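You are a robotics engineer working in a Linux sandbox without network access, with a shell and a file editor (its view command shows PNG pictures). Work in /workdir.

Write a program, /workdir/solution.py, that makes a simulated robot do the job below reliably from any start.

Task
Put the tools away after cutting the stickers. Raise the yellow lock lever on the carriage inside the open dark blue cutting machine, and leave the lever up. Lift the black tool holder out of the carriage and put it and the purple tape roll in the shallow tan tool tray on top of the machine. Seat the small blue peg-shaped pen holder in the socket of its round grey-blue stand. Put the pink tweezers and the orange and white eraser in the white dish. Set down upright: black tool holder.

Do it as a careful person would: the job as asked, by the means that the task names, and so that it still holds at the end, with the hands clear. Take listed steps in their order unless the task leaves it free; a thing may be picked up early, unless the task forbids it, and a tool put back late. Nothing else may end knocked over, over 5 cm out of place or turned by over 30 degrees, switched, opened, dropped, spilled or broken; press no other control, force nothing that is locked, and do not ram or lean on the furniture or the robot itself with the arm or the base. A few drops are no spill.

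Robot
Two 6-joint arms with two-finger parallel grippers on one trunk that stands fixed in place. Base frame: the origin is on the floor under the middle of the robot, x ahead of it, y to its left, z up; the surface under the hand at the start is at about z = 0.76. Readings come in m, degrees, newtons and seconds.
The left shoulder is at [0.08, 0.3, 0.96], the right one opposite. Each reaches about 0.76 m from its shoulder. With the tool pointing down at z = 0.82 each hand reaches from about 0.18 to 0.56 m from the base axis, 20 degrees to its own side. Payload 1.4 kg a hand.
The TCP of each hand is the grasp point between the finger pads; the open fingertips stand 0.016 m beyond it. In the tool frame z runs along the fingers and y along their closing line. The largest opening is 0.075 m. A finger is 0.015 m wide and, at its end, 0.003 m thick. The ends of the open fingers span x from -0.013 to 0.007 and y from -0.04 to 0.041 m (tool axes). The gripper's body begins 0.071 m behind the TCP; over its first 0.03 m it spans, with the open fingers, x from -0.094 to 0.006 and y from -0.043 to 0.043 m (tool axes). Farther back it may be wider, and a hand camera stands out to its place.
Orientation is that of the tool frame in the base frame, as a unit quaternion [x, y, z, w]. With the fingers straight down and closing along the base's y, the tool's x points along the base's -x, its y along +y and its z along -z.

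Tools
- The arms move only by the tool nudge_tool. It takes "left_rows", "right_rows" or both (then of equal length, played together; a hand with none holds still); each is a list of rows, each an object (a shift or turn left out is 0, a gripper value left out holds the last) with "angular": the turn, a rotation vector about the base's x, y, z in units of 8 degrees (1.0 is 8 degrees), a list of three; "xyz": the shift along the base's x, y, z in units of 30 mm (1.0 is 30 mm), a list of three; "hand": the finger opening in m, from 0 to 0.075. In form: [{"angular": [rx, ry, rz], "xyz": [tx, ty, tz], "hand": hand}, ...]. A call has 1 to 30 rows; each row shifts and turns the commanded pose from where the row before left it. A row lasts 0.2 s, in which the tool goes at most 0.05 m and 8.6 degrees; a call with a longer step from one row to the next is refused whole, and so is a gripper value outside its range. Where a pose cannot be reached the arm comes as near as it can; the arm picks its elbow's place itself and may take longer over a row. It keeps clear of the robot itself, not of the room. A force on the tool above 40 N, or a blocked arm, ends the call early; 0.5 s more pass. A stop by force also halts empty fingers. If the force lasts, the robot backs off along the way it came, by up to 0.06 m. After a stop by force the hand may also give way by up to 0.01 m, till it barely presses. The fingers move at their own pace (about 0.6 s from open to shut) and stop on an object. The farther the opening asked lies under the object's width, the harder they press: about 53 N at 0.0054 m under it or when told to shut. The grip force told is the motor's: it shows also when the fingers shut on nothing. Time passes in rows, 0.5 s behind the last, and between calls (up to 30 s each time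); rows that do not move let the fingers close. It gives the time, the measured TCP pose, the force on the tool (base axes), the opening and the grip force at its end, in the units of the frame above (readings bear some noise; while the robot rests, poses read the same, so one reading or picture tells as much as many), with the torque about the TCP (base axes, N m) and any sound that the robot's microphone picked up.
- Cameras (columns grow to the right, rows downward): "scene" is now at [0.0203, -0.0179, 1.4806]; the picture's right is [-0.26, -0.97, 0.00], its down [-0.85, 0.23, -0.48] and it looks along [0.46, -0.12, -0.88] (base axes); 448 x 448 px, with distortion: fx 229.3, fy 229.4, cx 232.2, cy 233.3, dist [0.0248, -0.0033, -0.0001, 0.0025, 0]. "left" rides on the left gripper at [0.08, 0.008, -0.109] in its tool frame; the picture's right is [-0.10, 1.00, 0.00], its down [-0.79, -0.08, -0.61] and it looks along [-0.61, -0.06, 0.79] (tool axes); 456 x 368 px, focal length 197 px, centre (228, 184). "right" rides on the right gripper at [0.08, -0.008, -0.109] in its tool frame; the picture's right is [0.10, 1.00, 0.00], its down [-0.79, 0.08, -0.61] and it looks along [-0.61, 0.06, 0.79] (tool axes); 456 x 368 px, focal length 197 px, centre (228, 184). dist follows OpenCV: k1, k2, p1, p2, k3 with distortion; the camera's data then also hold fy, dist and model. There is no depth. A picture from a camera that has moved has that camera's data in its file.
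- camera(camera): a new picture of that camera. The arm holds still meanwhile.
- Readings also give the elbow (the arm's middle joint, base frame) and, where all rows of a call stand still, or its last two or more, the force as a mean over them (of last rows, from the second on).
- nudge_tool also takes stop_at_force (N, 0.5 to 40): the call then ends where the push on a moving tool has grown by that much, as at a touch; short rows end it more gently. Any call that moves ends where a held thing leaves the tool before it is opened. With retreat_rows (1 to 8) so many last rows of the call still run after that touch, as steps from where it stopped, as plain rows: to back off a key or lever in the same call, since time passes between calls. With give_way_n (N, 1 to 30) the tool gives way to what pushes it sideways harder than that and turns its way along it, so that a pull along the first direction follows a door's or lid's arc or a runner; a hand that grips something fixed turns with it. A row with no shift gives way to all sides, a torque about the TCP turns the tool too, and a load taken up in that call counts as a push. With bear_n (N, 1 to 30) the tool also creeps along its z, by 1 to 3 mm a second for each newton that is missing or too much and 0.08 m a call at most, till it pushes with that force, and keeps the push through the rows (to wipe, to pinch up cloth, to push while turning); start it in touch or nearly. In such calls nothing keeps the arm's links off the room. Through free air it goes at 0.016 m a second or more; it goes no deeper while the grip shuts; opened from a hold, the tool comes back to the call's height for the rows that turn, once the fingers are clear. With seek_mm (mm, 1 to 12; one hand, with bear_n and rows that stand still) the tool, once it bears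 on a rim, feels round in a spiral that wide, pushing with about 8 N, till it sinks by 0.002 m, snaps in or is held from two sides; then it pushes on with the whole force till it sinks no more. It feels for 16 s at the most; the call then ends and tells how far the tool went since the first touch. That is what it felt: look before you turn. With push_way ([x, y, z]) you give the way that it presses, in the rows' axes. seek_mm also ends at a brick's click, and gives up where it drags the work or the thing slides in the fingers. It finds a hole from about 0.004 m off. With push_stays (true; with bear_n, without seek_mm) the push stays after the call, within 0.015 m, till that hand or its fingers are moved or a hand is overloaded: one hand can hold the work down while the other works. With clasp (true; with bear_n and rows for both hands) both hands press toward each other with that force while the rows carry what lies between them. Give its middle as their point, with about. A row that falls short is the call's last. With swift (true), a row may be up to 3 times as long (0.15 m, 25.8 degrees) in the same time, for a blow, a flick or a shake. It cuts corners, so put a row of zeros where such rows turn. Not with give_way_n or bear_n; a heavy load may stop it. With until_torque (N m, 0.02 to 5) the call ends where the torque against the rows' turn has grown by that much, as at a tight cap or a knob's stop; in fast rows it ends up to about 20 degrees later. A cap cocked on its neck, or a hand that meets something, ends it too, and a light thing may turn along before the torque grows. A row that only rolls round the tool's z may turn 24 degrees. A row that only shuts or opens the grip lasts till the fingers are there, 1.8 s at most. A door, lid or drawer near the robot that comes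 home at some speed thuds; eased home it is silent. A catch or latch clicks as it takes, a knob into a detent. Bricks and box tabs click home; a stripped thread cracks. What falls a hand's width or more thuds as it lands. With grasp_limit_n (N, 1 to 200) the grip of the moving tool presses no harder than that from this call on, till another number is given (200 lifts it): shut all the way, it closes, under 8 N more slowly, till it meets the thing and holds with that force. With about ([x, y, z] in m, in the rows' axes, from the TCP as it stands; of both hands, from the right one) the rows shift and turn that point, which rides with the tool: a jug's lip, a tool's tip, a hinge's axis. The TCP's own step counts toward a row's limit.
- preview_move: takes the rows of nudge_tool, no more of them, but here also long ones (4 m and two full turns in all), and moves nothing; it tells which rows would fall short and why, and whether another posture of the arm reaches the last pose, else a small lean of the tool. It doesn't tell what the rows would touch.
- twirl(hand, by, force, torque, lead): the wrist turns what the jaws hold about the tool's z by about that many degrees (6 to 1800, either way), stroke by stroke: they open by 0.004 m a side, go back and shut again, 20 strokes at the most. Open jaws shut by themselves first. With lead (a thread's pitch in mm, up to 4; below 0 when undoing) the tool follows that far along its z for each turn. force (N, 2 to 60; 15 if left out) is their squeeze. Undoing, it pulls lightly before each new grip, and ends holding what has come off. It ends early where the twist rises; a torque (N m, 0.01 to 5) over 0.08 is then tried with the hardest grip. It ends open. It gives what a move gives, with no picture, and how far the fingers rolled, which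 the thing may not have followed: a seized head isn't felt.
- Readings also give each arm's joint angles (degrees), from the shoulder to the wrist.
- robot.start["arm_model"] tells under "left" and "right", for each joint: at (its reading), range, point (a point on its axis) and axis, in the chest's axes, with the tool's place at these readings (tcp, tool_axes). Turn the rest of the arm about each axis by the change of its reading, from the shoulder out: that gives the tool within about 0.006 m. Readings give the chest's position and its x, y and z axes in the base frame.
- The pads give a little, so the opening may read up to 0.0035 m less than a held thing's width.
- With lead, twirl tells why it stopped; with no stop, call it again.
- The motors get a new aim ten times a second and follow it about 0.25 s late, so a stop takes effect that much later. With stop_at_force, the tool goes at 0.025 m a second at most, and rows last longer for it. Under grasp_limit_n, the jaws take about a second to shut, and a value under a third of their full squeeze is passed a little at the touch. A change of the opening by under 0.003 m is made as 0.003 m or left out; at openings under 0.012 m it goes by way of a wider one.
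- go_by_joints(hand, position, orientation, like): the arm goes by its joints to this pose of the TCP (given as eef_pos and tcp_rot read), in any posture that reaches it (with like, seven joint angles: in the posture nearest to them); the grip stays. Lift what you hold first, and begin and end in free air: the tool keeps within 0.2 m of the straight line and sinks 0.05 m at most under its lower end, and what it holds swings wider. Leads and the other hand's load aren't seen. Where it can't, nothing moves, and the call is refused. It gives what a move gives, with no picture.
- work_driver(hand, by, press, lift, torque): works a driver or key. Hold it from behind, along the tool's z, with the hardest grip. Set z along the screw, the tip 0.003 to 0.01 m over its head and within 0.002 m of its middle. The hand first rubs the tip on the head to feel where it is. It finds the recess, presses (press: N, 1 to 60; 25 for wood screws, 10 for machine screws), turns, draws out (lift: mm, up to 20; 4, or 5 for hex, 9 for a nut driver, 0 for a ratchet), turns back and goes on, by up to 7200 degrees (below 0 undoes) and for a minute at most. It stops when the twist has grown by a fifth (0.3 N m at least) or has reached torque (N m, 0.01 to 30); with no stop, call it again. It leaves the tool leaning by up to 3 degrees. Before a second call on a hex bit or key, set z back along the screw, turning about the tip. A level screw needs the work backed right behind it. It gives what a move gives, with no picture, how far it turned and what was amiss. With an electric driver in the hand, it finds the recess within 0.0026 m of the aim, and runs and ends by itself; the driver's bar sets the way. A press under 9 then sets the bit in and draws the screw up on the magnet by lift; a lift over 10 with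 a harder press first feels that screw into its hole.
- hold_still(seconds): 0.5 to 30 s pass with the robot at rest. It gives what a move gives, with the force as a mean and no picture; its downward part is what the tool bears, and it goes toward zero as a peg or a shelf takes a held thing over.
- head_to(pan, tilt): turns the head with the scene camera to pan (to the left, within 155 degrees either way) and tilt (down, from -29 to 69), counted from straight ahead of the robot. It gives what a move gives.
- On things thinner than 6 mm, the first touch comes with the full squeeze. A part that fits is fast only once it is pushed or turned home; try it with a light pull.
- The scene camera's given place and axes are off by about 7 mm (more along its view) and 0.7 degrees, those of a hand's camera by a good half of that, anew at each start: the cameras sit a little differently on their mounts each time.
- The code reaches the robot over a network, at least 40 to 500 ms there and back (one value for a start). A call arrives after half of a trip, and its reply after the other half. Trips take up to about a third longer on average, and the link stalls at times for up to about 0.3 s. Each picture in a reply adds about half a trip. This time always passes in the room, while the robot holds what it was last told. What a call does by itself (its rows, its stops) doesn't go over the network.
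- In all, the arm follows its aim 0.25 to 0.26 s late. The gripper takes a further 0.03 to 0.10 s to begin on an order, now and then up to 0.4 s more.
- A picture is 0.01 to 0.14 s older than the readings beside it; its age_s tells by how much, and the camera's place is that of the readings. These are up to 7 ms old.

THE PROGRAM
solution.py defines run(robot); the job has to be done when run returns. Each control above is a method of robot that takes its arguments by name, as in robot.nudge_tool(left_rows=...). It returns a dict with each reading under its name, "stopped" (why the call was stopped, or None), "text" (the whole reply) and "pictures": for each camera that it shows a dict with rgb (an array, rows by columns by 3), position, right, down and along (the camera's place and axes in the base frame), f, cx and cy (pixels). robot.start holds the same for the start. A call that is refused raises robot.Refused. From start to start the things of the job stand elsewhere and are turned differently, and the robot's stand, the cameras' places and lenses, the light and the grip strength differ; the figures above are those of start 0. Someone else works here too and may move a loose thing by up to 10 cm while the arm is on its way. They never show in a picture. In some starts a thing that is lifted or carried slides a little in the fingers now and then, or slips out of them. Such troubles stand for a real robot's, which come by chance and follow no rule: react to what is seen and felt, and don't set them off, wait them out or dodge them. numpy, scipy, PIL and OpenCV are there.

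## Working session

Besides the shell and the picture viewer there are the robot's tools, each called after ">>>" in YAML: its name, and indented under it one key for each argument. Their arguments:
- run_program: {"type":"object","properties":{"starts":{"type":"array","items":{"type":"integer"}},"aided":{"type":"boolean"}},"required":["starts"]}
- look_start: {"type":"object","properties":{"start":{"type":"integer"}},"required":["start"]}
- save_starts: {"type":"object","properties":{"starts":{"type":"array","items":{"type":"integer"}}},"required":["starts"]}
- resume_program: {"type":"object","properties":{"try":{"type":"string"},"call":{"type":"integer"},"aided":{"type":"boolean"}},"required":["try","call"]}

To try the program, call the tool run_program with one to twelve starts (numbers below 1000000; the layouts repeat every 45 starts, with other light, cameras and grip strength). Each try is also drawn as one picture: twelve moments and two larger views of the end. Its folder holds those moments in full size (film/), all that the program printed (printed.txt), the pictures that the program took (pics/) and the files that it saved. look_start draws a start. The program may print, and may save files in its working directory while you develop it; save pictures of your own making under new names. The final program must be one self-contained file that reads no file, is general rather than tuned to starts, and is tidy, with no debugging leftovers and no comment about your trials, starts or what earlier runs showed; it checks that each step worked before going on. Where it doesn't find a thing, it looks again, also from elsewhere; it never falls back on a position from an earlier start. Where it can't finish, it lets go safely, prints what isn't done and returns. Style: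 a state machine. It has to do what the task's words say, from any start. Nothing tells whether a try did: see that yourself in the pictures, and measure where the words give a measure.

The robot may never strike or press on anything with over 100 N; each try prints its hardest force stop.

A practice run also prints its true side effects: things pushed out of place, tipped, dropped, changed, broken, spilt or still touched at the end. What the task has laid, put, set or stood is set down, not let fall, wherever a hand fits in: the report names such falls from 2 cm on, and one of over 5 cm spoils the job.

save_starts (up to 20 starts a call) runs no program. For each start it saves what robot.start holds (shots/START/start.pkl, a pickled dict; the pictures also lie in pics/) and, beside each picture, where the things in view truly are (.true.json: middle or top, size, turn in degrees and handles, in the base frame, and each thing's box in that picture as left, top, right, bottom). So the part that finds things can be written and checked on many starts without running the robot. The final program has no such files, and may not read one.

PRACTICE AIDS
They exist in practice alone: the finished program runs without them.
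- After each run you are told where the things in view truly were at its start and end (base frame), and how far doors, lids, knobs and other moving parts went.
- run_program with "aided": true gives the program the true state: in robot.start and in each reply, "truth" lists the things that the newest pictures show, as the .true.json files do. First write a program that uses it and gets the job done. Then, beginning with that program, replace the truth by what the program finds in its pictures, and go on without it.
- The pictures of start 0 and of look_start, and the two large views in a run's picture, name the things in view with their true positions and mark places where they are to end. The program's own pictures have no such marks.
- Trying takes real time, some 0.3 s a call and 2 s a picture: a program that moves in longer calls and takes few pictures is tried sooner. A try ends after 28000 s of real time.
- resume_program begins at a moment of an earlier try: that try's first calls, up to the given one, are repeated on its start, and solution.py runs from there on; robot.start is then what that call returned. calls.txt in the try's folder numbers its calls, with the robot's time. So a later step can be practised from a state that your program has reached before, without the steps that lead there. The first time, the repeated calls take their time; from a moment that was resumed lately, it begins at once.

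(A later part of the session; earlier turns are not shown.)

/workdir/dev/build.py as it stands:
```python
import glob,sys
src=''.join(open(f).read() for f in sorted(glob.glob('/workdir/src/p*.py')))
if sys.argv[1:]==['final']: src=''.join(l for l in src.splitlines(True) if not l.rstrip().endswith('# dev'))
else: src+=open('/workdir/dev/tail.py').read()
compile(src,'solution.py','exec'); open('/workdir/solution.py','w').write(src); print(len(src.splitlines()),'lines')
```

```bash
cd /workdir && ls runs/040_start183 runs/040_start183/film; ls runs/040_start183/pics | grep png | tr '\n' ' '; echo; ls runs/040_start182/pics | grep png | tr '\n' ' '; echo; grep -n "camera\|head_to" runs/040_start183/calls.txt | sed 's/^[0-9]*://' | tr '\n' ';' | cut -c1-2500; sed -n 173,456p src/p7_job.py | grep -v "# dev"
```

```text
runs/040_start183:
calls.txt
film
film.png
pics
printed.txt
solution.py

runs/040_start183/film:
00_0s.png
01_34s.png
02_70s.png
03_121s.png
04_165s.png
05_247s.png
06_308s.png
07_415s.png
08_516s.png
09_631s.png
10_711s.png
11_782s.png
000_left.png 000_right.png 000_scene.png 004_left.png 010_right.png 014_scene.png 018_left.png 021_left.png 025_left.png 027_left.png 032_left.png 042_left.png 046_left.png 048_left.png 054_left.png 065_left.png 067_left.png 081_left.png 083_left.png 086_left.png 090_scene.png 094_left.png 097_left.png 100_left.png 103_left.png 108_right.png 115_left.png 117_left.png 122_right.png 125_right.png 127_right.png 131_scene.png 136_left.png 138_left.png 145_left.png 156_scene.png 160_left.png 163_left.png 165_left.png 170_scene.png 173_left.png 175_left.png 178_left.png 184_right.png 190_left.png 196_right.png 200_left.png 204_right.png 208_left.png 211_left.png 215_scene.png 218_right.png 220_right.png 222_right.png 227_scene.png 229_left.png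 231_left.png 234_left.png 245_left.png 260_left.png 262_left.png 265_scene.png 267_left.png 269_left.png 272_left.png 283_left.png 285_left.png 304_left.png 309_scene.png 312_right.png 314_right.png 317_right.png 325_right.png 335_right.png 338_scene.png 340_right.png 342_right.png 345_right.png 353_right.png 365_right.png 
000_left.png 000_right.png 000_scene.png 004_left.png 010_right.png 014_scene.png 018_right.png 021_right.png 025_right.png 027_right.png 032_right.png 040_right.png 045_scene.png 049_right.png 053_right.png 055_right.png 062_right.png 069_right.png 076_left.png 080_left.png 082_left.png 090_left.png 104_left.png 106_left.png 122_left.png 125_scene.png 128_left.png 130_left.png 133_left.png 147_left.png 161_left.png 166_scene.png 169_left.png 172_left.png 175_left.png 184_left.png 186_left.png 207_left.png 211_scene.png 215_right.png 217_right.png 220_right.png 229_right.png 245_right.png 248_scene.png 250_right.png 252_right.png 255_right.png 263_right.png 280_right.png 
3 6.0 s camera;7 17.6 s camera;9 25.3 s head_to;10 25.4 s camera;13 35.6 s camera;15 39.4 s camera;18 46.5 s camera;20 49.6 s camera;24 53.2 s camera;32 66.6 s camera;35 72.0 s camera;37 74.5 s camera;42 80.1 s camera;50 95.6 s camera;52 98.0 s camera;63 112.8 s camera;65 116.4 s camera;67 121.5 s camera;69 128.6 s head_to;70 128.7 s camera;73 137.5 s camera;75 144.8 s camera;77 156.1 s camera;79 164.9 s camera;83 180.6 s camera;88 202.2 s camera;90 211.1 s camera;94 225.8 s camera;96 233.3 s camera;98 239.6 s camera;100 246.6 s head_to;101 246.7 s camera;105 260.4 s camera;107 262.7 s camera;114 270.3 s camera;122 288.7 s head_to;123 288.8 s camera;127 301.3 s camera;129 308.1 s camera;131 313.5 s camera;134 327.0 s head_to;135 327.1 s camera;138 337.4 s camera;140 343.3 s camera;142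 353.1 s camera;147 373.9 s camera;152 395.0 s camera;157 415.5 s camera;161 432.6 s camera;164 443.1 s camera;168 461.8 s camera;170 469.3 s camera;173 484.1 s head_to;174 484.1 s camera;177 493.8 s camera;179 498.0 s camera;181 503.5 s camera;184 516.2 s head_to;185 516.3 s camera;187 529.7 s camera;189 532.8 s camera;192 536.4 s camera;202 557.3 s camera;216 589.5 s camera;218 592.3 s camera;220 599.5 s head_to;221 599.6 s camera;223 607.3 s camera;225 612.0 s camera;228 615.7 s camera;238 631.5 s camera;240 633.1 s camera;259 664.1 s camera;262 675.0 s head_to;263 675.1 s camera;266 685.2 s camera;268 690.5 s camera;271 693.8 s camera;279 708.1 s camera;288 723.6 s camera;290 729.7 s head_to;291 729.7 s camera;293 736.2 s camera;295 740.0 s camera;298 743.2 s camera;306 759.3 s camera;317 776.2 s camera;
            self.find(kind, self.glances(planned.middle))
            if not self.has_moved(planned, 0.015):
                return self.grasp
        raise Setback(f"can't pin down the place of the {kind.name}")

    def drag(self):
        """Draws a flat thing that can't be gripped where it lies into the open, with the fingertips on its top."""
        kind, planned = self.chore, self.things[self.chore]
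        self.failures[kind].clear()
        self.tries[kind] += 1
        arm, start, shift = plan_drag(self.arms, planned, self.obstacles())
        self.use(arm, planned.middle)
        arm.fingers(0.04)
        self.travel(raised(arm, start, 0.06))
        self.notice(kind, arm.look())
        if self.has_moved(planned, 0.015):
            return self.approach
        start = moved(start, self.things[kind].middle - planned.middle)
        arm.fingers(0, 20)
        self.sink_onto(start)
        pressing = moved(arm.pose, -5 * MM * UP)
        arm.glide(pressing, moved(pressing, shift), speed=0.02, learn=False)
        arm.retreat(raised(arm, arm.pose, 0.05), 0.04)
        self.things[kind] = Sighting(kind, moved(planned.pose, shift), TABLE, 0.5)
        return self.survey

    def extract(self):
        """Takes the holder by its head and draws it out of the sleeve."""
        arm, before = self.arm, np.array([-0.02, 0, 0.006])
        self.travel(moved(self.grasp_pose(), [-0.045, 0, 0.02]))
        arm.fingers(self.plan.load.grip.opening)
        self.find_carriage()
        arm.glide(moved(self.grasp_pose(), before), speed=0.03)
        self.find_carriage()
        arm.settle(moved(self.grasp_pose(), before))
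        arm.glide(moved(self.grasp_pose(), 2 * MM * UP), speed=0.02)
        arm.look()
        arm.settle(self.grasp_pose(), 0.8 * MM)
        self.close_on_thing()
        start = arm.pose
        arm.glide(moved(start, SLEEVE_EXIT[0]), speed=0.015, learn=False)
        if arm.pose[2, 3] - start[2, 3] < 0.008:
            arm.glide(start, speed=0.02, learn=False)
            self.let_go()
            self.done.discard(LEVER)
            raise Setback("the holder does not come out")
        arm.glide(*moved(start, SLEEVE_EXIT[1:]), speed=0.02, learn=False)
        return self.carry

    def grasp(self):
        """Sinks round the thing after a last look, shuts the fingers and lifts it."""
        arm, kind, planned = self.arm, self.chore, self.things[self.chore]
        if np.linalg.norm(twist_between(arm.pose, raised(arm, self.grasp_pose(), 0.06))[3:]) > 0.02:
            self.travel(raised(arm, self.grasp_pose(), 0.06))
        arm.fingers(self.plan.load.grip.opening)
        arm.glide(poised(arm, self.grasp_pose()), speed=0.05)
        self.notice(kind, arm.look())
        if self.has_moved(planned, 0.01):
            raise Setback(f"someone has moved the {kind.name}")
        pose = self.grasp_pose()
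        free = arm.settle(poised(arm, pose), 1.5 * MM)
        if free and kind in (HOLDER, PEN):
            free = arm.sink(pose, 7 * MM, 0.025) and arm.settle(pose)
        elif free:
            self.sink_onto(pose)
            arm.relax()
        if not free:
            self.failures[kind].append(pose)
            raise Setback(f"the hand does not get down to the {kind.name}")
        self.close_on_thing()
        arm.retreat(raised(arm, arm.pose, 0.045), 0.04)
        return self.carry

    def carry(self):
        """Brings the thing over its place, following the stand or the dish if that has been moved."""
        kind, container = self.chore, CONTAINERS.get(self.chore)
        for _ in range(4):
            aimless = self.arm.load.grip.loose or container and container not in self.things
            if aimless or not self.hover(goals(kind, self.things)):
                return self.put_aside
            if not container:
                self.arm.look()
                return self.set_down
            planned = self.things[container]
            self.find(container, self.glances(planned.middle))
            if not self.has_moved(planned, 0.015):
                self.release = moved(self.release, self.things[container].middle - planned.middle)
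                self.travel(raised(self.arm, self.release, 0.045))
                return self.seat if container is STAND else self.set_down
        raise Setback(f"can't pin down the place of the {container.name}")

    def seat(self):
        """Centres the stand with the pen holder's nib, and sinks the barrel into the socket."""
        arm, planned = self.arm, self.things[STAND]
        arm.glide(moved(self.release, 0.032 * UP), speed=0.04)
        self.notice(STAND, arm.look())
        if self.has_moved(planned, 0.008):
            raise Setback("someone has moved the stand")
        aim_at = moved(self.release, self.things[STAND].middle - planned.middle)
        inward = unit((arm.shoulder - aim_at[:3, 3]) * [1, 1, 0]) * MM
        for length, angle in ((0, 0), (5, 0), (5, 180), (5, 90), (5, -90), (9, 0), (9, 180)):
            self.release = moved(aim_at, length * yawed(angle) @ inward)
            arm.settle(moved(self.release, 0.032 * UP))
            if arm.sink(moved(self.release, 0.019 * UP), 4 * MM):
                break
        else:
            raise Setback("the nib misses the socket")
        for bias in (0.6, 1.4, 0, 2, 1):
            arm.glide(moved(self.release, STIRRING[-1]), speed=0.02, learn=False)
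            arm.follow(arm.reach(moved(self.release, STIRRING)), learn=False)
            arm.settle(moved(self.release, 0.0195 * UP + bias * inward), 0.6 * MM)
            if arm.sink(moved(self.release, 0.009 * UP + bias * inward), 4.5 * MM):
                self.lay_down(0.002)
                return self.check
        raise Setback("the pen holder does not enter the socket")

    def set_down(self):
        self.descend()
        return self.check

    def put_aside(self):
        """Puts the thing on a free place, to take it anew or with the other hand."""
        self.tries[self.chore] += 1
        if not self.hover(self.spare_places(self.arm.load.grip.loose)):
            raise Setback(f"there is no free place for the {self.chore.name}")
        self.arm.look()
        self.descend()
        return self.survey

    def check(self):
        """Looks whether the thing is where it belongs, and whether its neighbour still is."""
        kind = self.chore
        doubtful = [other for other in self.done & set(CHORES) if CHORES[other] == CHORES[kind]] + [kind]
        self.done.add(kind)
        for picture in self.views(self.things[kind].middle, 3):
            doubtful = [other for other in doubtful if not self.is_placed(other, picture)]
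            if not doubtful:
                break
            for other in doubtful:
                seen = CONTAINERS.get(other) is DISH and self.likeliest(other, self.beside_dish(picture))
                if seen and (seen.exact or seen.score > 0.65):
                    self.things[other] = seen
                    self.done.discard(other)
        for other in doubtful:
            if CONTAINERS.get(other) is not DISH:
                self.done.discard(other)
                self.lose(other)
        if not self.done.issuperset(doubtful):
            raise Setback(f"not all is in {CHORES[kind]}")
        return self.survey

    def recover(self):
        """Gets the hand back into free air, and goes on with what it holds or looks anew."""
        arm, kind = self.arm, self.chore
        if arm is None:
            return self.survey
        if arm.holds():
            if self.room() < 0.02:
                arm.retreat(raised(arm, arm.pose, 0.025), 0.03)
            return self.carry if self.tries[kind] % 3 and self.tries[kind] < MOST_TRIES else self.put_aside
        if arm.load:
            place, arm.load = (arm.pose @ arm.load.pose)[:3, 3], None
            if not (kind is HOLDER and apart(place, self.holder_in_sleeve().middle) < 0.005):
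                self.lose(kind, place * [1, 1, 0] + TABLE * UP)
        if self.room() < 0.03:
            arm.retreat(withdrawn(arm.pose, 0.035), 0.03)
        return self.survey

    def give_up(self):
        """Sets what is still held down on whatever lies below it."""
        with suppress(Setback, self.robot.Refused):
            if self.arm and self.arm.holds():
                self.arm.touch_down(self.arm.pose, 0.3)
                self.let_go()
            for arm in self.arms:
                self.park(arm)

    # seeing

    def place_head_camera(self, picture):
        """Gives the head camera's picture its pose in the machine's frame; tells if that worked."""
        if not self.located:
            base = find_machine(picture)
            if base is None:
                return False
            for arm in self.arms:
                arm.base = base
            x, y, _ = apply(inverse(base), [-0.15, 0, 0])
            self.direction, self.located = np.arctan2(y, x) / DEG, True
        match = search(MACHINE, picture, self.arms[0].base @ picture.pose, doubt_of(0.7, 8), SLEEVE)
        picture.pose = match.camera
        return match.score > 0.5

    def views(self, point, count):
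        """Up to so many pictures of the point and the machine from well above, each from another side."""
        arm = self.arm
        poses, costs = viewpoints(arm, point, self.obstacles())
        for _ in range(count + 3):
            if not count or costs.min() == np.inf:
                return
            best = poses[costs.argmin()]
            self.travel(best)
            if not arm.load and arm.opening < 0.04:
                arm.fingers(0.075)
            picture = arm.look()
            costs += 5 * alike(poses, best)
            if arm.oriented:
                count -= 1
                yield picture

    def glances(self, point):
        """Pictures of a point under the hand, stepping aside in case the load hides it."""
        arm, hovering = self.arm, self.arm.pose
        yield arm.look()
        if arm.load:
            with suppress(Setback):
                self.travel(moved(hovering, 0.05 * unit(np.cross(hovering[:3, 1], UP)) + 0.02 * UP))
                yield arm.look()
        yield from self.views(point, 2)

    def notice(self, kind, picture):
        """Brings the thing's place up to date by the picture; tells if that shows the thing."""
        if CONTAINERS.get(kind) is DISH:
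            picture = self.beside_dish(picture)
        known = self.things.get(kind)
        exact = known and known.exact
        end_on = exact and not known.upright and known.seen_low(picture)
        seen = followed = known and known.refined(picture)
        if not (exact and followed and (end_on or known.upright and followed.score > 0.85)):
            seen = self.likeliest(kind, picture) or followed
            if exact and followed and (not seen.exact or seen.score < followed.score):
                seen = followed
            if end_on and seen and apart(seen.middle, known.middle) < 0.03:
                seen = known
        if seen is None:
            return False
        if exact and not seen.exact and seen.pose[:3, 0] @ known.pose[:3, 0] < -0.9:
            seen = Sighting(kind, seen.pose @ frame(yawed(180)), seen.floor, seen.score)
        if not exact or seen.exact or seen.differs(known, 0.015):
            self.things[kind] = seen
        return True

    def beside_dish(self, picture):
        return picture.without([apply(self.things[DISH].pose, DISH.points)]) if DISH in self.things else picture

    def likeliest(self, kind, picture):
        """The best sighting of the thing by its colour, given where it and the other things were; or None."""
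        known = self.things.get(kind)
        expected = known.middle if known else self.last_places.get(kind)
        others = [thing for thing in self.things.values()
                  if kind not in (thing.kind, CONTAINERS.get(thing.kind))]

        def merit(sighting):
            if any(apart(sighting.middle, other.middle) < 0.02 and other.score > sighting.score for other in others):
                return 0
            if expected is None:
                return sighting.score - 0.3 * (sighting.middle[0] > -0.03 or sighting.floor != TABLE)
            return sighting.score - 2 * max(apart(sighting.middle, expected) - 0.12, 0)

        best = max((seen for seen in sightings(kind, picture) if not picture.grazes(seen.middle)),
                   key=merit, default=None)
        return best if best and merit(best) > (0.5 if known else kind.least) else None

    def find(self, kind, pictures):
        """Goes through the pictures until one shows the thing; if none does, the thing is missing."""
        if not any(self.notice(kind, picture) for picture in pictures):
            self.lose(kind)
            raise Setback(f"lost sight of the {kind.name}")

    def lose(self, kind, place=None):
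        known = self.things.pop(kind, None)
        if known or place is not None:
            self.last_places[kind] = known.middle if place is None else place

    def has_moved(self, earlier, tolerance):
        return self.things[earlier.kind].differs(earlier, tolerance)

    def holder_in_sleeve(self):
        return Sighting(HOLDER, frame(origin=SLEEVE + [0, self.carriage, 0]), SLEEVE[2], 1)
```

View /workdir/runs/040_start182/film.png

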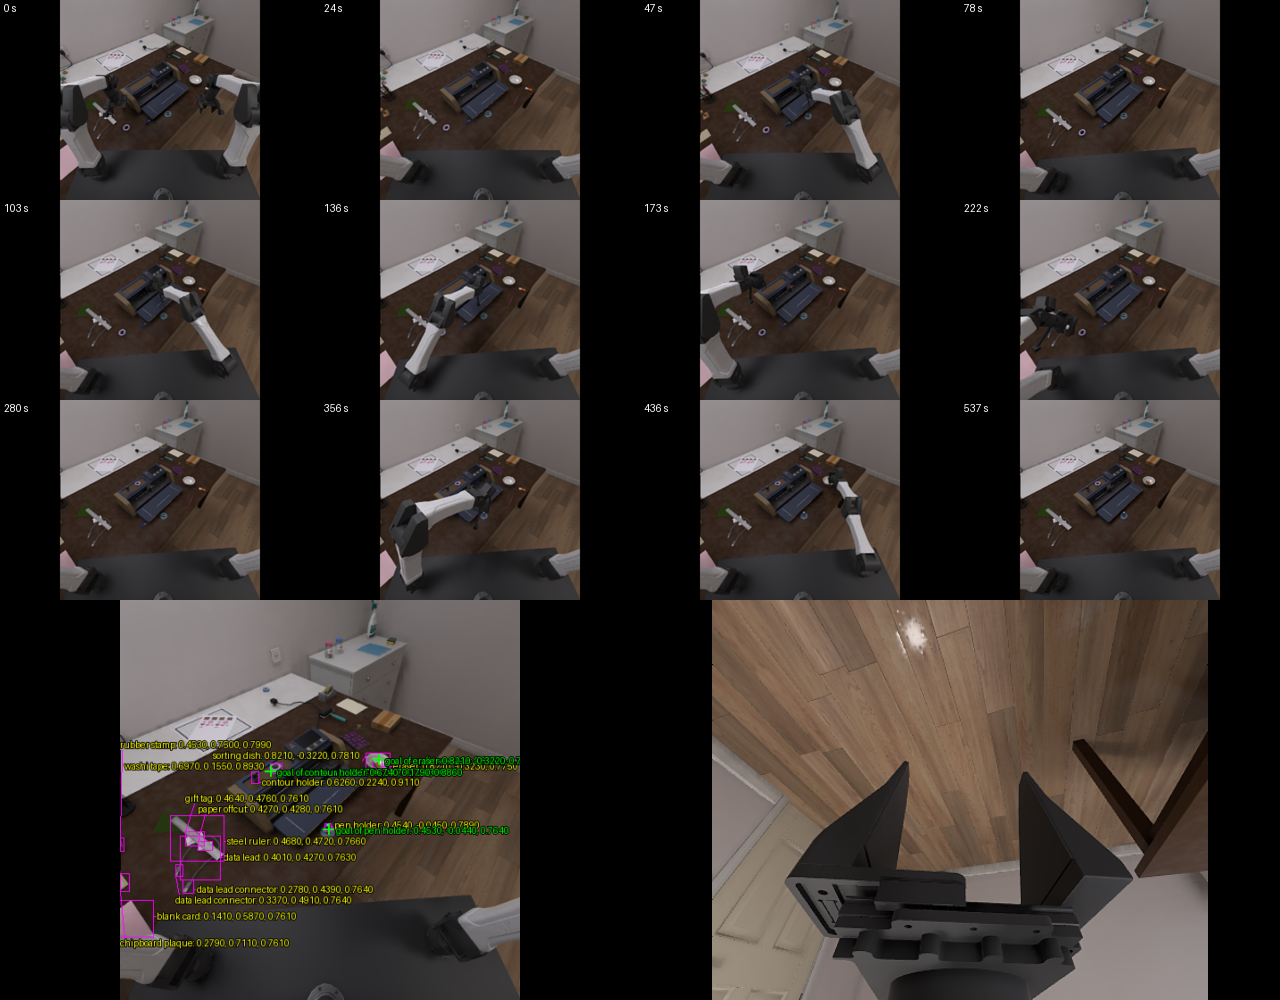

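```bash
cd /workdir && python - <<'E'
import cv2,numpy as np
def P(r,n,flip=True):
    import glob
    f=glob.glob(f'runs/040_start{r}/pics/{n:03d}_*.png')[0]; im=cv2.imread(f); im=(255*(im/255.)**.7).astype('uint8')
    if 'scene' not in f: im=im[::-1,::-1].copy()
    im=cv2.resize(im,(456,368)); cv2.putText(im,f'{r}:{n}',(3,14),0,.5,(0,255,255)); return im
ims=[P(182,280),P(183,81),P(183,83),P(183,86),P(183,90),P(183,94),P(183,97),P(183,100),P(183,103)]
cv2.imwrite('view/a.png',np.vstack([np.hstack(ims[i:i+3]) for i in range(0,9,3)]))
E
sed -n 498,640p src/p7_job.py | grep -v "# dev"
```

```text
                   for seen in sightings(kind, picture, level(TABLE + 4 * MM)))

    # planning

    def obstacles(self, at_goal=False):
        """All that the hand must keep clear of, apart from the thing that it is to handle."""
        left_out = [self.chore] + [TWEEZERS] * (at_goal and self.chore is ERASER and TWEEZERS in self.done)
        return (FURNITURE + [block(*extent, self.arms[0].base) for extent in ROBOT_STAND]
                + [row for kind, thing in self.things.items() if kind not in left_out for row in prisms(thing)])

    def nearest_arm(self, place):
        return min(self.arms, key=lambda arm: apart(arm.shoulder, place))

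    def spare_places(self, lying):
        """Places to put the thing down on its way, and the cost of taking it on from each."""
        kind = self.chore
        poses = spare_poses(kind, self.things, lying)
        if CONTAINERS.get(kind) not in (None, *self.things):
            return poses, np.zeros(len(poses))
        costs = onward_costs(self.arms, kind, poses, goals(kind, self.things), self.obstacles(), self.obstacles(True))
        return poses, np.minimum(costs, 50)

    def direct_plan(self):
        kind = self.chore
        thing = self.things[kind]
        grips = SLEEVE_GRIPS if thing.in_sleeve else GRIPS[kind] if thing.upright else TOPPLED_GRIPS
        return plan_grasp(self.arms, thing, grips, goals(kind, self.things),
                          self.obstacles(), self.obstacles(True), self.failures[kind])

    def best_plan(self):
        """The direct plan, or one by way of a spare place; a toppled peg goes there lying."""
        thing, obstacles = self.things[self.chore], self.obstacles()
        plans = [self.direct_plan()]
        if plans[0] is None or not thing.upright and plans[0].cost > AWKWARD:
            plans.append(plan_grasp(self.arms, thing, GRIPS[self.chore] if thing.upright else COLLAR_GRIPS,
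                                    self.spare_places(not thing.upright), obstacles, obstacles,
                                    self.failures[self.chore]))
        return min(filter(None, plans), key=lambda plan: plan.cost, default=None)

    def grasp_pose(self):
        return self.things[self.chore].pose @ self.plan.tool

    def surroundings(self, arm):
        """The spheres that cover the hand and its load, and all that they can run into."""
        spheres, obstacles = hand_spheres(arm, arm.opening), self.obstacles()
        if arm.load:
            return np.r_[spheres, arm.load.spheres()], obstacles
        return spheres, obstacles + (prisms(self.things[self.chore]) if self.chore in self.things else [])

    def room(self):
        return gaps(self.arm.pose, *self.surroundings(self.arm)).min()

    # moving

    def use(self, arm, place=None):
        """Changes over to this arm; given a place, makes sure that it has its bearings near there."""
        if self.arm and self.arm is not arm:
            self.park(self.arm)
        self.arm = arm
        if place is not None and not arm.oriented and not list(self.views(place, 1)):
            raise Setback(f"the {arm.side} hand's camera doesn't find the machine")

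    def travel(self, pose):
        arm = self.arm
        if np.linalg.norm(twist_between(arm.pose, pose)) < 0.02:
            return
        arm.swing(*plan_route(arm, arm.reach(pose, arm.facing(pose)), *self.surroundings(arm)))

    def park(self, arm):
        """Takes the arm aside, out of the head camera's view of the work."""
        heading = arm.sign * (65 + max(0, arm.sign * self.direction))
        place = apply(arm.chest, arm.hubs[0]) * [1, 1, 0] + yawed(heading) @ [0.29, 0, 1.0]
        pose = frame(aim(heading, 10), place)
        angles = arm.solve(pose, arm.facing(arm.base @ pose), arm.as_read)[0]
        if abs(angles - arm.angles).max() > 15 * DEG:
            arm.swing(*(plan_route(arm, angles, *self.surroundings(arm)) if self.located else [angles]))

    def hover(self, targets):
        """Takes the load over the best of the targets; tells if there is one within reach."""
        self.check_grip()
        self.release = plan_release(self.arm, self.arm.load, targets, self.obstacles(True))[1]
        if self.release is not None:
            self.travel(raised(self.arm, self.release, 0.045))
            self.check_grip()
        return self.release is not None

    def sink_onto(self, pose):
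        """Sinks until the fingertips touch, which should be at about this pose."""
        self.arm.glide(moved(pose, 6 * MM * UP), speed=0.025)
        self.arm.settle(moved(pose, 6 * MM * UP), 1.5 * MM)
        self.arm.touch_down(pose, 0.011)

    def close_on_thing(self):
        arm, load = self.arm, self.plan.load
        arm.fingers(0, load.grip.force)
        if not load.grip.fits(arm.opening):
            self.failures[self.chore].append(arm.pose)
            arm.fingers(load.grip.opening)
            if self.things[self.chore].in_sleeve:
                self.lose(HOLDER)
            raise Setback(f"the fingers did not get the {self.chore.name}")
        arm.load = load

    def check_grip(self):
        if not self.arm.holds():
            raise Setback(f"the fingers have lost the {self.chore.name}")

    def descend(self):
        """Sinks from hovering and sets the load down."""
        arm, near = self.arm, moved(self.release, 0.008 * UP)
        arm.glide(near, speed=0.04)
        if self.chore in (HOLDER, PEN):
            arm.look()
        arm.settle(near, 1.2 * MM)
        self.lay_down(0.008)

    def lay_down(self, beyond):
        """Sinks until the load is borne, and lets go of it."""
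        arm = self.arm
        self.check_grip()
        arm.touch_down(self.release, beyond)
        pose = self.release @ arm.load.pose
        self.things[self.chore] = Sighting(self.chore, pose, apply(pose, self.chore.points)[:, 2].min(), 0.5, True)
        self.let_go()

    def let_go(self):
        """Opens the fingers without a jerk and draws them away."""
        arm, grip = self.arm, self.arm.load.grip
        arm.relax()
        arm.load = None
        arm.fingers(min(grip.width + (0.022 if self.chore in (HOLDER, PEN) else 0.008), 0.075))
        arm.retreat(withdrawn(arm.pose, 0.02), 0.03)
        arm.retreat(withdrawn(arm.pose, 0.03), 0.06)


def run(robot):
    Job(robot).run()
```

View /workdir/view/a.png

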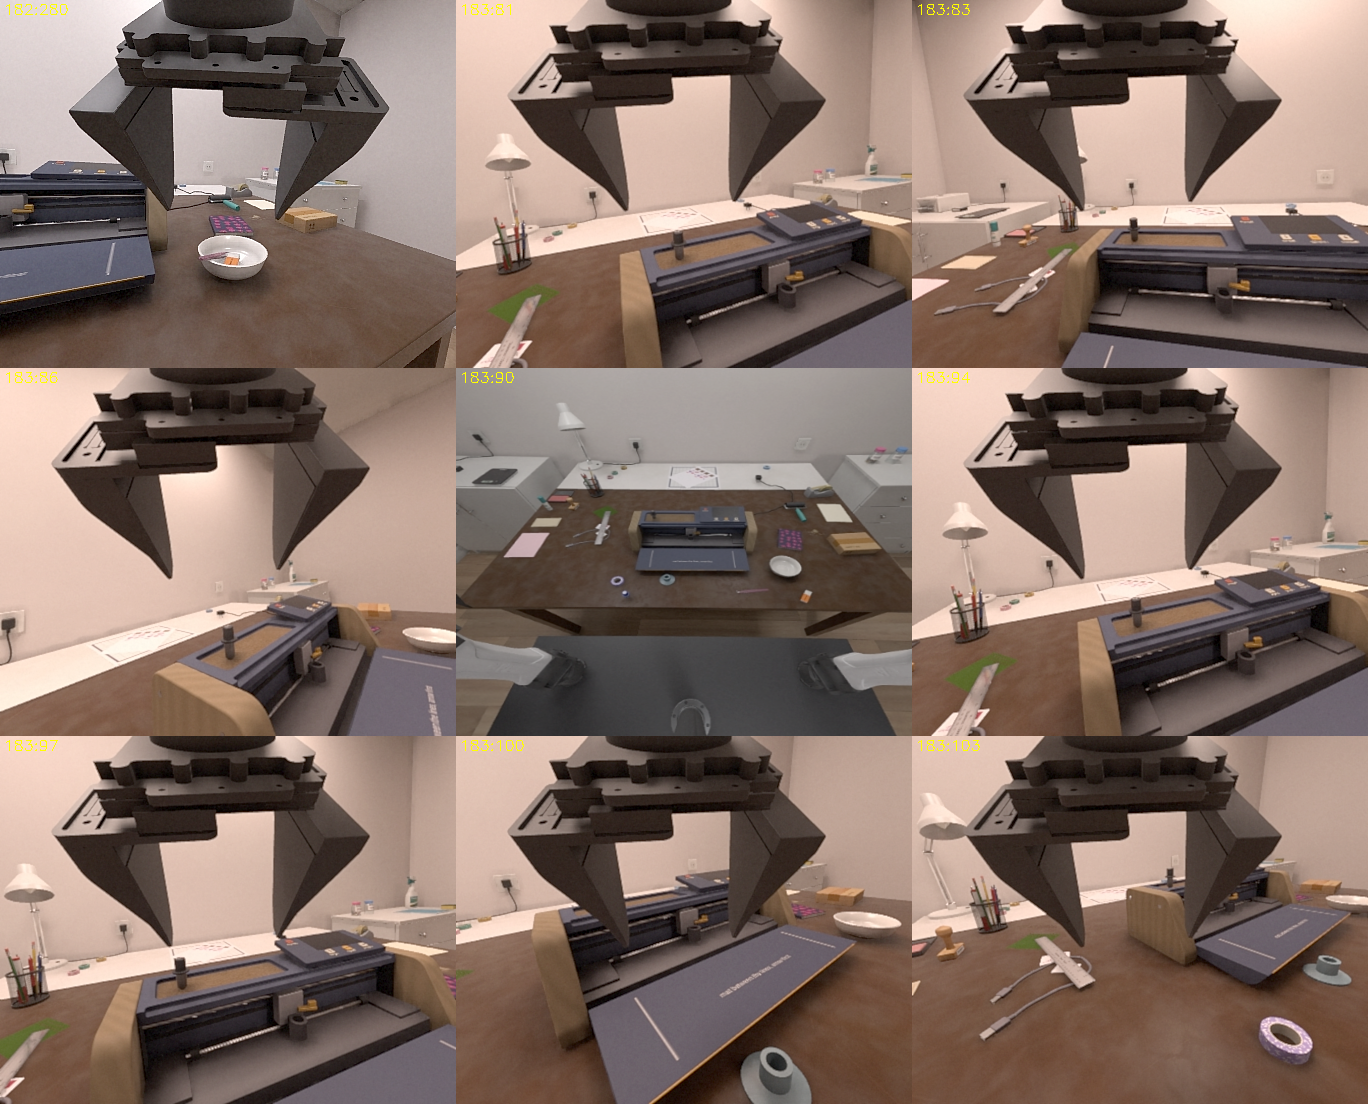

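```bash
cd /workdir && cp solution.py /tmp/final_040.py && python dev/build.py && sed -n 1,234p src/p5_things.py | grep -v "# dev"
```

```text
2201 lines


# ---------------------------------------------------------------- the loose things

class Colour:
    """A range of hue (degrees from red toward blue), of saturation and of light.

    A faint colour is one that the machine has too, so it only counts beside the machine.
    """

    def __init__(self, hue=(-180, 180), saturation=(0, 9), light=(15, 999), faint=False):
        self.ranges, self.faint = np.array([hue, saturation, light], float), faint

    def mask(self, picture):
        light, red, blue = tints(cv2.GaussianBlur(picture.layers, (0, 0), 0.8))
        values = np.dstack([np.arctan2(blue, red) / DEG, np.hypot(red, blue), light])
        mask = ((values >= self.ranges[:, 0]) & (values <= self.ranges[:, 1])).all(2) & ~picture.blind
        return mask & ~picture.covered(MACHINE_PARTS, picture.pose, 1) if self.faint else mask


class Kind:
    """How a thing looks and can rest. Its frame has z up and the origin under its middle.

    Its parts have one of the colours; its trim, if any, is a second colour with parts of its own.
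    The contrasts are those of the parts, and maybe of the trim, to what lies behind. A rest is a
    tilt about y (degrees), the origin's height (mm) and whether the heading shows. Least is the
    fit that a sighting needs where the thing isn't known to be.
    """

    def __init__(self, name, colours, parts, contrasts, trim=None, rests=((0, 0, False),), least=0.65):
        self.name, self.colours, self.contrasts, self.trim = name, colours, contrasts, trim
        self.rests, self.least = rests, least
        self.coloured = np.concatenate(parts)
        self.parts = parts + (trim[1] if trim else [])
        self.points = np.concatenate(self.parts)
        self.middle = (self.points.min(0) + self.points.max(0)) / 2
        self.radius = np.linalg.norm(self.points - self.middle, axis=1).max()

    def outline(self, pose):
        return Outline([apply(pose, part) for part in self.parts[:len(self.contrasts)]], self.contrasts)

    def match(self, pose, picture, camera, doubt):
        """The pose refined until the thing's outline lies on the picture's, and the share of it found."""
        match = search(self.outline(pose), picture, camera, doubt, apply(pose, self.middle))
        return camera @ inverse(match.camera) @ pose, match.score * (match.count >= 14)


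PEG_HEAD = [lathe((13.5, 29.5), (13.5, 32)), lathe((8.7, 32), (8.7, 48.7), (7.6, 50))]


class PegKind(Kind):
    """A coloured head with a collar on a grey barrel. It stands on either end, or lies on its collar and one end."""

    def __init__(self, name, colours, barrel, nib, contrasts=(), least=0.65):
        tilt = np.arctan2(29.5, 13.5 - nib)
        super().__init__(name, colours, PEG_HEAD, contrasts,
                         (Colour(saturation=(0, 0.11), light=(30, 999)), [lathe(*barrel, (nib, 0))]),
                         ((0, 0, False), (tilt / DEG, nib * np.sin(tilt), True), (104, 20.8, True), (180, 50, False)),
                         least)

    def head_area(self, picture, camera):
        head = picture.covered(PEG_HEAD, camera)
        return head & ~picture.covered(self.trim[1], camera) if camera[2, 3] < 0.03 else head


class BluePeg(PegKind):
    """Its rests are much alike in outline, so they are told apart by the blue area."""

    def outline(self, pose):
        parts = PEG_HEAD if is_upright(pose) else self.parts  # Upright, the barrel is in the collar's shadow.
        return Outline([apply(pose, part) for part in parts], self.contrasts)

    def match(self, pose, picture, camera, doubt):
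        pose, share = super().match(pose, picture, camera, doubt)
        near = picture.covered(self.parts, inverse(pose) @ camera, 5) & ~picture.blind
        blue = near & (tints(cv2.GaussianBlur(picture.layers, (0, 0), 0.6))[2] > 0.25)
        head = near & self.head_area(picture, inverse(pose) @ camera)
        overlap = (head & blue).sum() / max((head | blue).sum(), 1)
        return pose, (share > 0.7) * (0.4 + 0.6 * overlap + 0.03 * is_upright(pose))


class BlackPeg(PegKind):
    """Its edges are too weak to follow, so it is matched by its dull area; toppled, also by its darker end."""

    def match(self, pose, picture, camera, doubt):
        light, red, blue = tints(cv2.GaussianBlur(picture.layers, (0, 0), 0.8))
        dull = np.clip(1.5 - np.hypot(red, blue) / 0.14, 0, 1)
        own = light[picture.covered(self.parts, inverse(pose) @ camera)]
        shade = (light + 5) / (np.percentile(own, 25) + 5 if len(own) else 1)
        if pose[2, 3] > COVER_TOP + 0.03:
            dull *= np.clip((130 - light) / 40, 0, 1) if is_upright(pose) else np.clip(5 - shade, 0, 1)
        else:
            dull *= np.clip(4 * shade - 1.6, 0, 1)

        def fit(trial):
            view = inverse(trial) @ camera
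            body, halo = (picture.covered(self.parts, view, margin) & ~picture.blind for margin in (0, 3))
            if body.sum() < 20 or picture.shows(picture.pixels(self.points, view)).mean() < 0.6:
                return 0
            agreement = 0.8 if is_upright(trial) else (self.head_area(picture, view) == (shade < 1.45))[body].mean()
            return dull[body].mean() - dull[halo & ~body].mean() + 0.6 * (agreement - 0.8)

        axes = np.zeros((3, 6))
        axes[:, 2:5] = np.linalg.cholesky(doubt[2:5, 2:5]).T
        for size in (1, 1, 0.5, 0.5, 0.25, 0.12):
            steps = np.array(list(product((0, -size, size), repeat=3))) @ axes
            pose = max(twisted(pose, steps[:27 if axes[0, 2] > DEG else 9], apply(pose, self.middle)), key=fit)
        return pose, 0.3 + fit(pose)


HOLDER = BlackPeg("black tool holder", [Colour(saturation=(0, 0.12), light=(5, most)) for most in (30, 44, 62, 85)],
                  ((7.8, 29.5), (7.8, 6.5)), 6.3)
PEN = BluePeg("pen holder",
              [Colour((85, 112), (0.3, 9)), Colour((65, 104), (0.13, 9), faint=True),
               Colour((60, 125), (0.1, 9), faint=True)],
              ((8.5, 29.5), (8.5, 13.5), (6, 9)), 4.5, [(0, 0, 0.35), (0, 0, 0.35), (0.35, -0.1, 0.1)], 0.55)
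TAPE = Kind("tape roll", [Colour((55, 90), (0.12, 0.5), (30, 999))], [lathe((23.2, 0), (23.2, 15))], [(0, 0, 0.25)])
STAND = Kind("stand", [Colour((138, 180), (0.08, 0.35), (22, 999))],
             [lathe((30, 0), (30, 3), (14, 10)), lathe((13.5, 10), (13.5, 30))], [(0, -0.15, 0.15)] * 2)
DISH = Kind("dish", [Colour(saturation=(0, 0.08), light=(least, 999)) for least in (85, 120, 160)],
            [lathe((60.6, 38), (59.6, 41))], [(0.6, 0, 0)],
            (Colour(saturation=(0, 0.2), light=(25, 999)), [lathe((30, 0), (50, 18), (60.6, 38))]))
TWEEZERS = Kind("tweezers", [Colour((3, 42), (0.16, 9), (30, 999))],
                [np.r_[cuboid([-63], (-4.3, 4.3), (0, 2)), cuboid([20], (-5.1, 5.1), (0, 5))],
                 np.r_[cuboid([20], (-3.5, 3.5), (0, 5)), cuboid([51], (-1.5, 1.5), (0, 6))]],
                [(0, 0.25, 0.22)] * 2,
                (Colour(saturation=(0, 0.15), light=(50, 999)), [cuboid((53, 63), (0, 4), (0, 6))]),
                ((0, 0, True),), 0.5)
ERASER = Kind("eraser", [Colour((-62, -20), (0.48, 9), (28, 999)), Colour((-48, -20), (0.36, 9), (75, 999))],
              [cuboid((-29, 8), (-11.1, 11.1), (0, 12))], [(0, 0.23, -0.16), (0.3, -0.05, 0)],
              (Colour(saturation=(0, 0.15), light=(60, 999)), [cuboid((-31, 31), (-10.3, 10.3), (0.8, 11.2))]),
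              ((0, 0, True),), 0.5)

# Level surfaces from the highest down: height, then the ranges of x and y.
SURFACES = ((TRAY_FLOOR, (0.035, 0.112), (-0.01, 0.21)), (0.894, (0.013, 0.14), (-0.265, 0.265)),
            (COVER_TOP, (-0.203, -0.06), (-0.229, 0.229)), (0.792, (-0.06, 0.14), (-0.23, 0.23)),
            (TABLE, (TABLE_EDGE - 0.03, 0.15), (-0.65, 0.65)))


class Sighting:
    """A thing's pose in the machine's frame, the height that it rests on, and how well it fitted.

    An exact sighting is one whose outline has been found in a close picture.
    """

    def __init__(self, kind, pose, floor, score, exact=False):
        self.kind, self.pose, self.floor, self.score, self.exact = kind, pose, floor, score, exact
        self.middle = apply(pose, kind.middle)
        self.upright = is_upright(pose)
        self.in_sleeve = floor == SLEEVE[2]

    def seen_low(self, picture):
        """Whether the picture is taken from too low down to tell the thing's distance better than it is known."""
        return picture.grazes(self.middle, (26 if self.upright else 38) if self.exact else 15)

    def refined(self, picture):
        """This sighting made exact by the picture; None if too little of the outline shows."""
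        if np.linalg.norm(self.middle - picture.pose[:3, 3]) > 0.38:
            return None
        kind = self.kind
        resting = moved(self.pose, (self.floor - apply(self.pose, kind.points)[:, 2].min()) * UP)
        has_heading = kind.rests[0][2] or not self.upright
        shifts = (0.7 if self.upright else 0.1, 6, 2.4) if self.seen_low(picture) else (6, 6, 1 if picture.sure else 5)
        doubt = doubt_of((0, 0, 3 * has_heading), shifts)
        along = yawed(np.arctan2(*(self.middle - picture.pose[:3, 3])[1::-1]) / DEG)
        doubt[3:, 3:] = along @ doubt[3:, 3:] @ along.T
        pose, share = kind.match(resting, picture, picture.pose, doubt)
        return Sighting(kind, pose, self.floor, share, True) if share > 0.7 else None

    def differs(self, other, tolerance):
        turned = np.linalg.norm(twist_between(other.pose, self.pose)[:3])
        return apart(self.middle, other.middle) > tolerance or turned > 12 * DEG


def centroid(mask):
    return np.argwhere(mask).mean(0)[::-1]


def fit_blob(kind, picture, blob, trim, window, surfaces):
    """The resting pose in which the thing covers the blob best."""
    corner = np.array([window[1].start, window[0].start])
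    seen, open_view = centroid(blob) + corner, ~picture.blind[window]

    def attempt(rest, heading):
        rotation = yawed(heading) @ turn([0, rest[0] * DEG, 0])
        middle = rotation @ kind.coloured.mean(0) + UP * rest[1] * MM
        for floor, xs, ys in surfaces:
            x, y, height = picture.hits(seen, floor + middle[2])
            if xs[0] < x < xs[1] and ys[0] < y < ys[1]:
                break
        else:
            return Sighting(kind, frame(), TABLE, 0.0), heading
        pose = frame(rotation, [x - middle[0], y - middle[1], floor + rest[1] * MM])
        for _ in range(3):
            camera = inverse(pose) @ picture.pose
            drawn = picture.covered([kind.coloured], camera, window=window) & open_view
            if drawn.any():
                shift = picture.hits(seen, height) - picture.hits(centroid(drawn) + corner, height)
                pose = moved(pose, np.clip(shift, -0.03, 0.03))
        score = (drawn & blob).sum() / (drawn | blob).sum()
        if kind.trim:
            expected = picture.covered(kind.trim[1], camera, window=window) & open_view & ~drawn
            score *= 1 - 0.4 * (expected & ~trim).sum() / (expected.sum() + 0.2 * blob.sum())
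        score *= 0.5 + 0.5 * picture.shows(picture.pixels(kind.points, camera), 0).mean()
        return Sighting(kind, pose, floor, score), heading

    def best(rest, headings):
        return max((attempt(rest, heading) for heading in headings), key=lambda result: result[0].score)

    rough = []
    for rest in kind.rests:
        sighting, heading = best(rest, range(0, 360 if rest[2] else 1, 12))
        if rest[2] and sighting.score > 0.25:
            rough += [best(rest, heading + end + np.arange(-9, 9.1, 1.5))[0] for end in (0, 180)]
        else:
            rough.append(sighting)
    sighting = max(rough, key=lambda one: one.score + 0.05 * one.upright)
    exact = max(filter(None, (one.refined(picture) for one in rough if one.score > max(0.35, 0.6 * sighting.score))),
                key=lambda one: one.score, default=None)
    if exact:
        exact.score = (exact.score + sighting.score) / 2
    return exact or sighting


def sightings(kind, picture, surfaces=SURFACES):
    """All places where the picture seems to show the thing, the best first."""
    trim = (kind.trim[0] if kind.trim else Colour()).mask(picture)
    size = np.linalg.norm(np.ptp(kind.coloured, axis=0))
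    found = []
    for colour in kind.colours:
        if any(sighting.score > 0.75 for sighting in found):
            break
        mask = cv2.morphologyEx(colour.mask(picture).astype(np.uint8), cv2.MORPH_CLOSE, np.ones((3, 3)))
        for contour in cv2.findContours(mask, cv2.RETR_LIST, cv2.CHAIN_APPROX_SIMPLE)[0]:
```

>>> run_program:
  starts: [183]
  aided: true

```text
start 183: the program ran to its end; ended at 681 s after 299 calls; force stops 0; side effects: cut holder tipped; washi tape was let fall 2 cm into its place; picture: runs/041_start183/film.png
truly, at the start (base frame, m): washi tape middle [0.427, 0.295, 0.767], turned 25.0 degrees; plotter tool tray top [0.753, 0.1, 0.886], turned -90.0 degrees; holder lock lever middle [0.678, -0.004, 0.84], turned to 0.0 degrees (shut 0.0, open 75.0); contour holder middle [0.679, 0.01, 0.829], turned -90.0 degrees; pen holder middle [0.349, 0.241, 0.785], turned 82.0 degrees; holder stand top [0.44, 0.1, 0.764], turned -90.0 degrees; craft tweezers middle [0.383, -0.23, 0.761], turned 97.0 degrees; sorting dish middle [0.504, -0.373, 0.781], turned -180.0 degrees; eraser middle [0.356, -0.423, 0.766], turned -34.0 degrees; tweezer leg middle [0.384, -0.238, 0.765], turned to -0.0 degrees (shut 0.0, open 3.0); holder stand middle [0.44, 0.1, 0.775], turned -90.0 degrees; plotter front cover middle [0.546, 0.0, 0.783], turned to 119.6 degrees (shut 0.0, open 120.0); notebook cover middle [0.712, -0.458, 0.772], turned to -0.0 degrees (shut 0.0, open 180.0); feed key middle [0.721, -0.098, 0.91], slid to -0.0 (shut 0.0, open 0.002); data lead connector middle [0.657, 0.564, 0.764], turned 117.0 degrees; plotter control panel middle [0.753, -0.126, 0.911], turned to 12.0 degrees (shut 12.0, open 62.0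)
truly, at the end (base frame, m): washi tape middle [0.758, 0.122, 0.893], turned 55.0 degrees; plotter tool tray top [0.753, 0.1, 0.886], turned -90.0 degrees; holder lock lever middle [0.688, -0.018, 0.84], turned to 74.9 degrees (shut 0.0, open 75.0); contour holder middle [0.77, 0.157, 0.898], turned -105.0 degrees; pen holder middle [0.441, 0.1, 0.789], turned 92.0 degrees; holder stand top [0.441, 0.1, 0.764], turned -90.0 degrees; craft tweezers middle [0.495, -0.403, 0.794], turned 35.0 degrees; sorting dish middle [0.504, -0.373, 0.781], turned -179.0 degrees; eraser middle [0.499, -0.363, 0.777], turned 27.0 degrees; tweezer leg middle [0.49, -0.406, 0.8], turned to -0.0 degrees (shut 0.0, open 3.0)
truly, parts that move: holder lock lever turns from 0 (shut) to 75 (open) degrees: 0 at the start, 0 to 75 on the way, 74.9 at the end; tweezer leg turns from 0 (shut) to 3 (open) degrees: -0 at the start, -0 to 1 on the way, -0 at the end; plotter front cover turns from 0 (shut) to 120 (open) degrees: 119.6 at the start, 119.6 to 119.6 on the way, 119.6 at the end; notebook cover turns from 0 (shut) to 180 (open) degrees: -0 at the start, -0 to -0 on the way, -0 at the end; feed key slides from 0 (shut) to 2 (open) mm: -0 at the start, -0 to -0 on the way, -0 at the end; plotter control panel turns from 12 (shut) to 62 (open) degrees: 12 at the start, 12 to 12 on the way, 12 at the end; plotter carriage slides from -52 (shut) to 252 (open) mm: 90 at the start, 90 to 91 on the way, 90.7 at the end; start key slides from 0 (shut) to 2 (open) mm: -0 at the start, -0 to -0 on the way, -0 at the end
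Setback: not all is in the tray
Setback: the black tool holder can't be found
Setback: the fingers did not get the black tool holder
Setback: there is no way to take the black tool holder
Setback: lost sight of the black tool holder
Setback: there is no way to take the black tool holder
Not done: putting the black tool holder in the tray.
```

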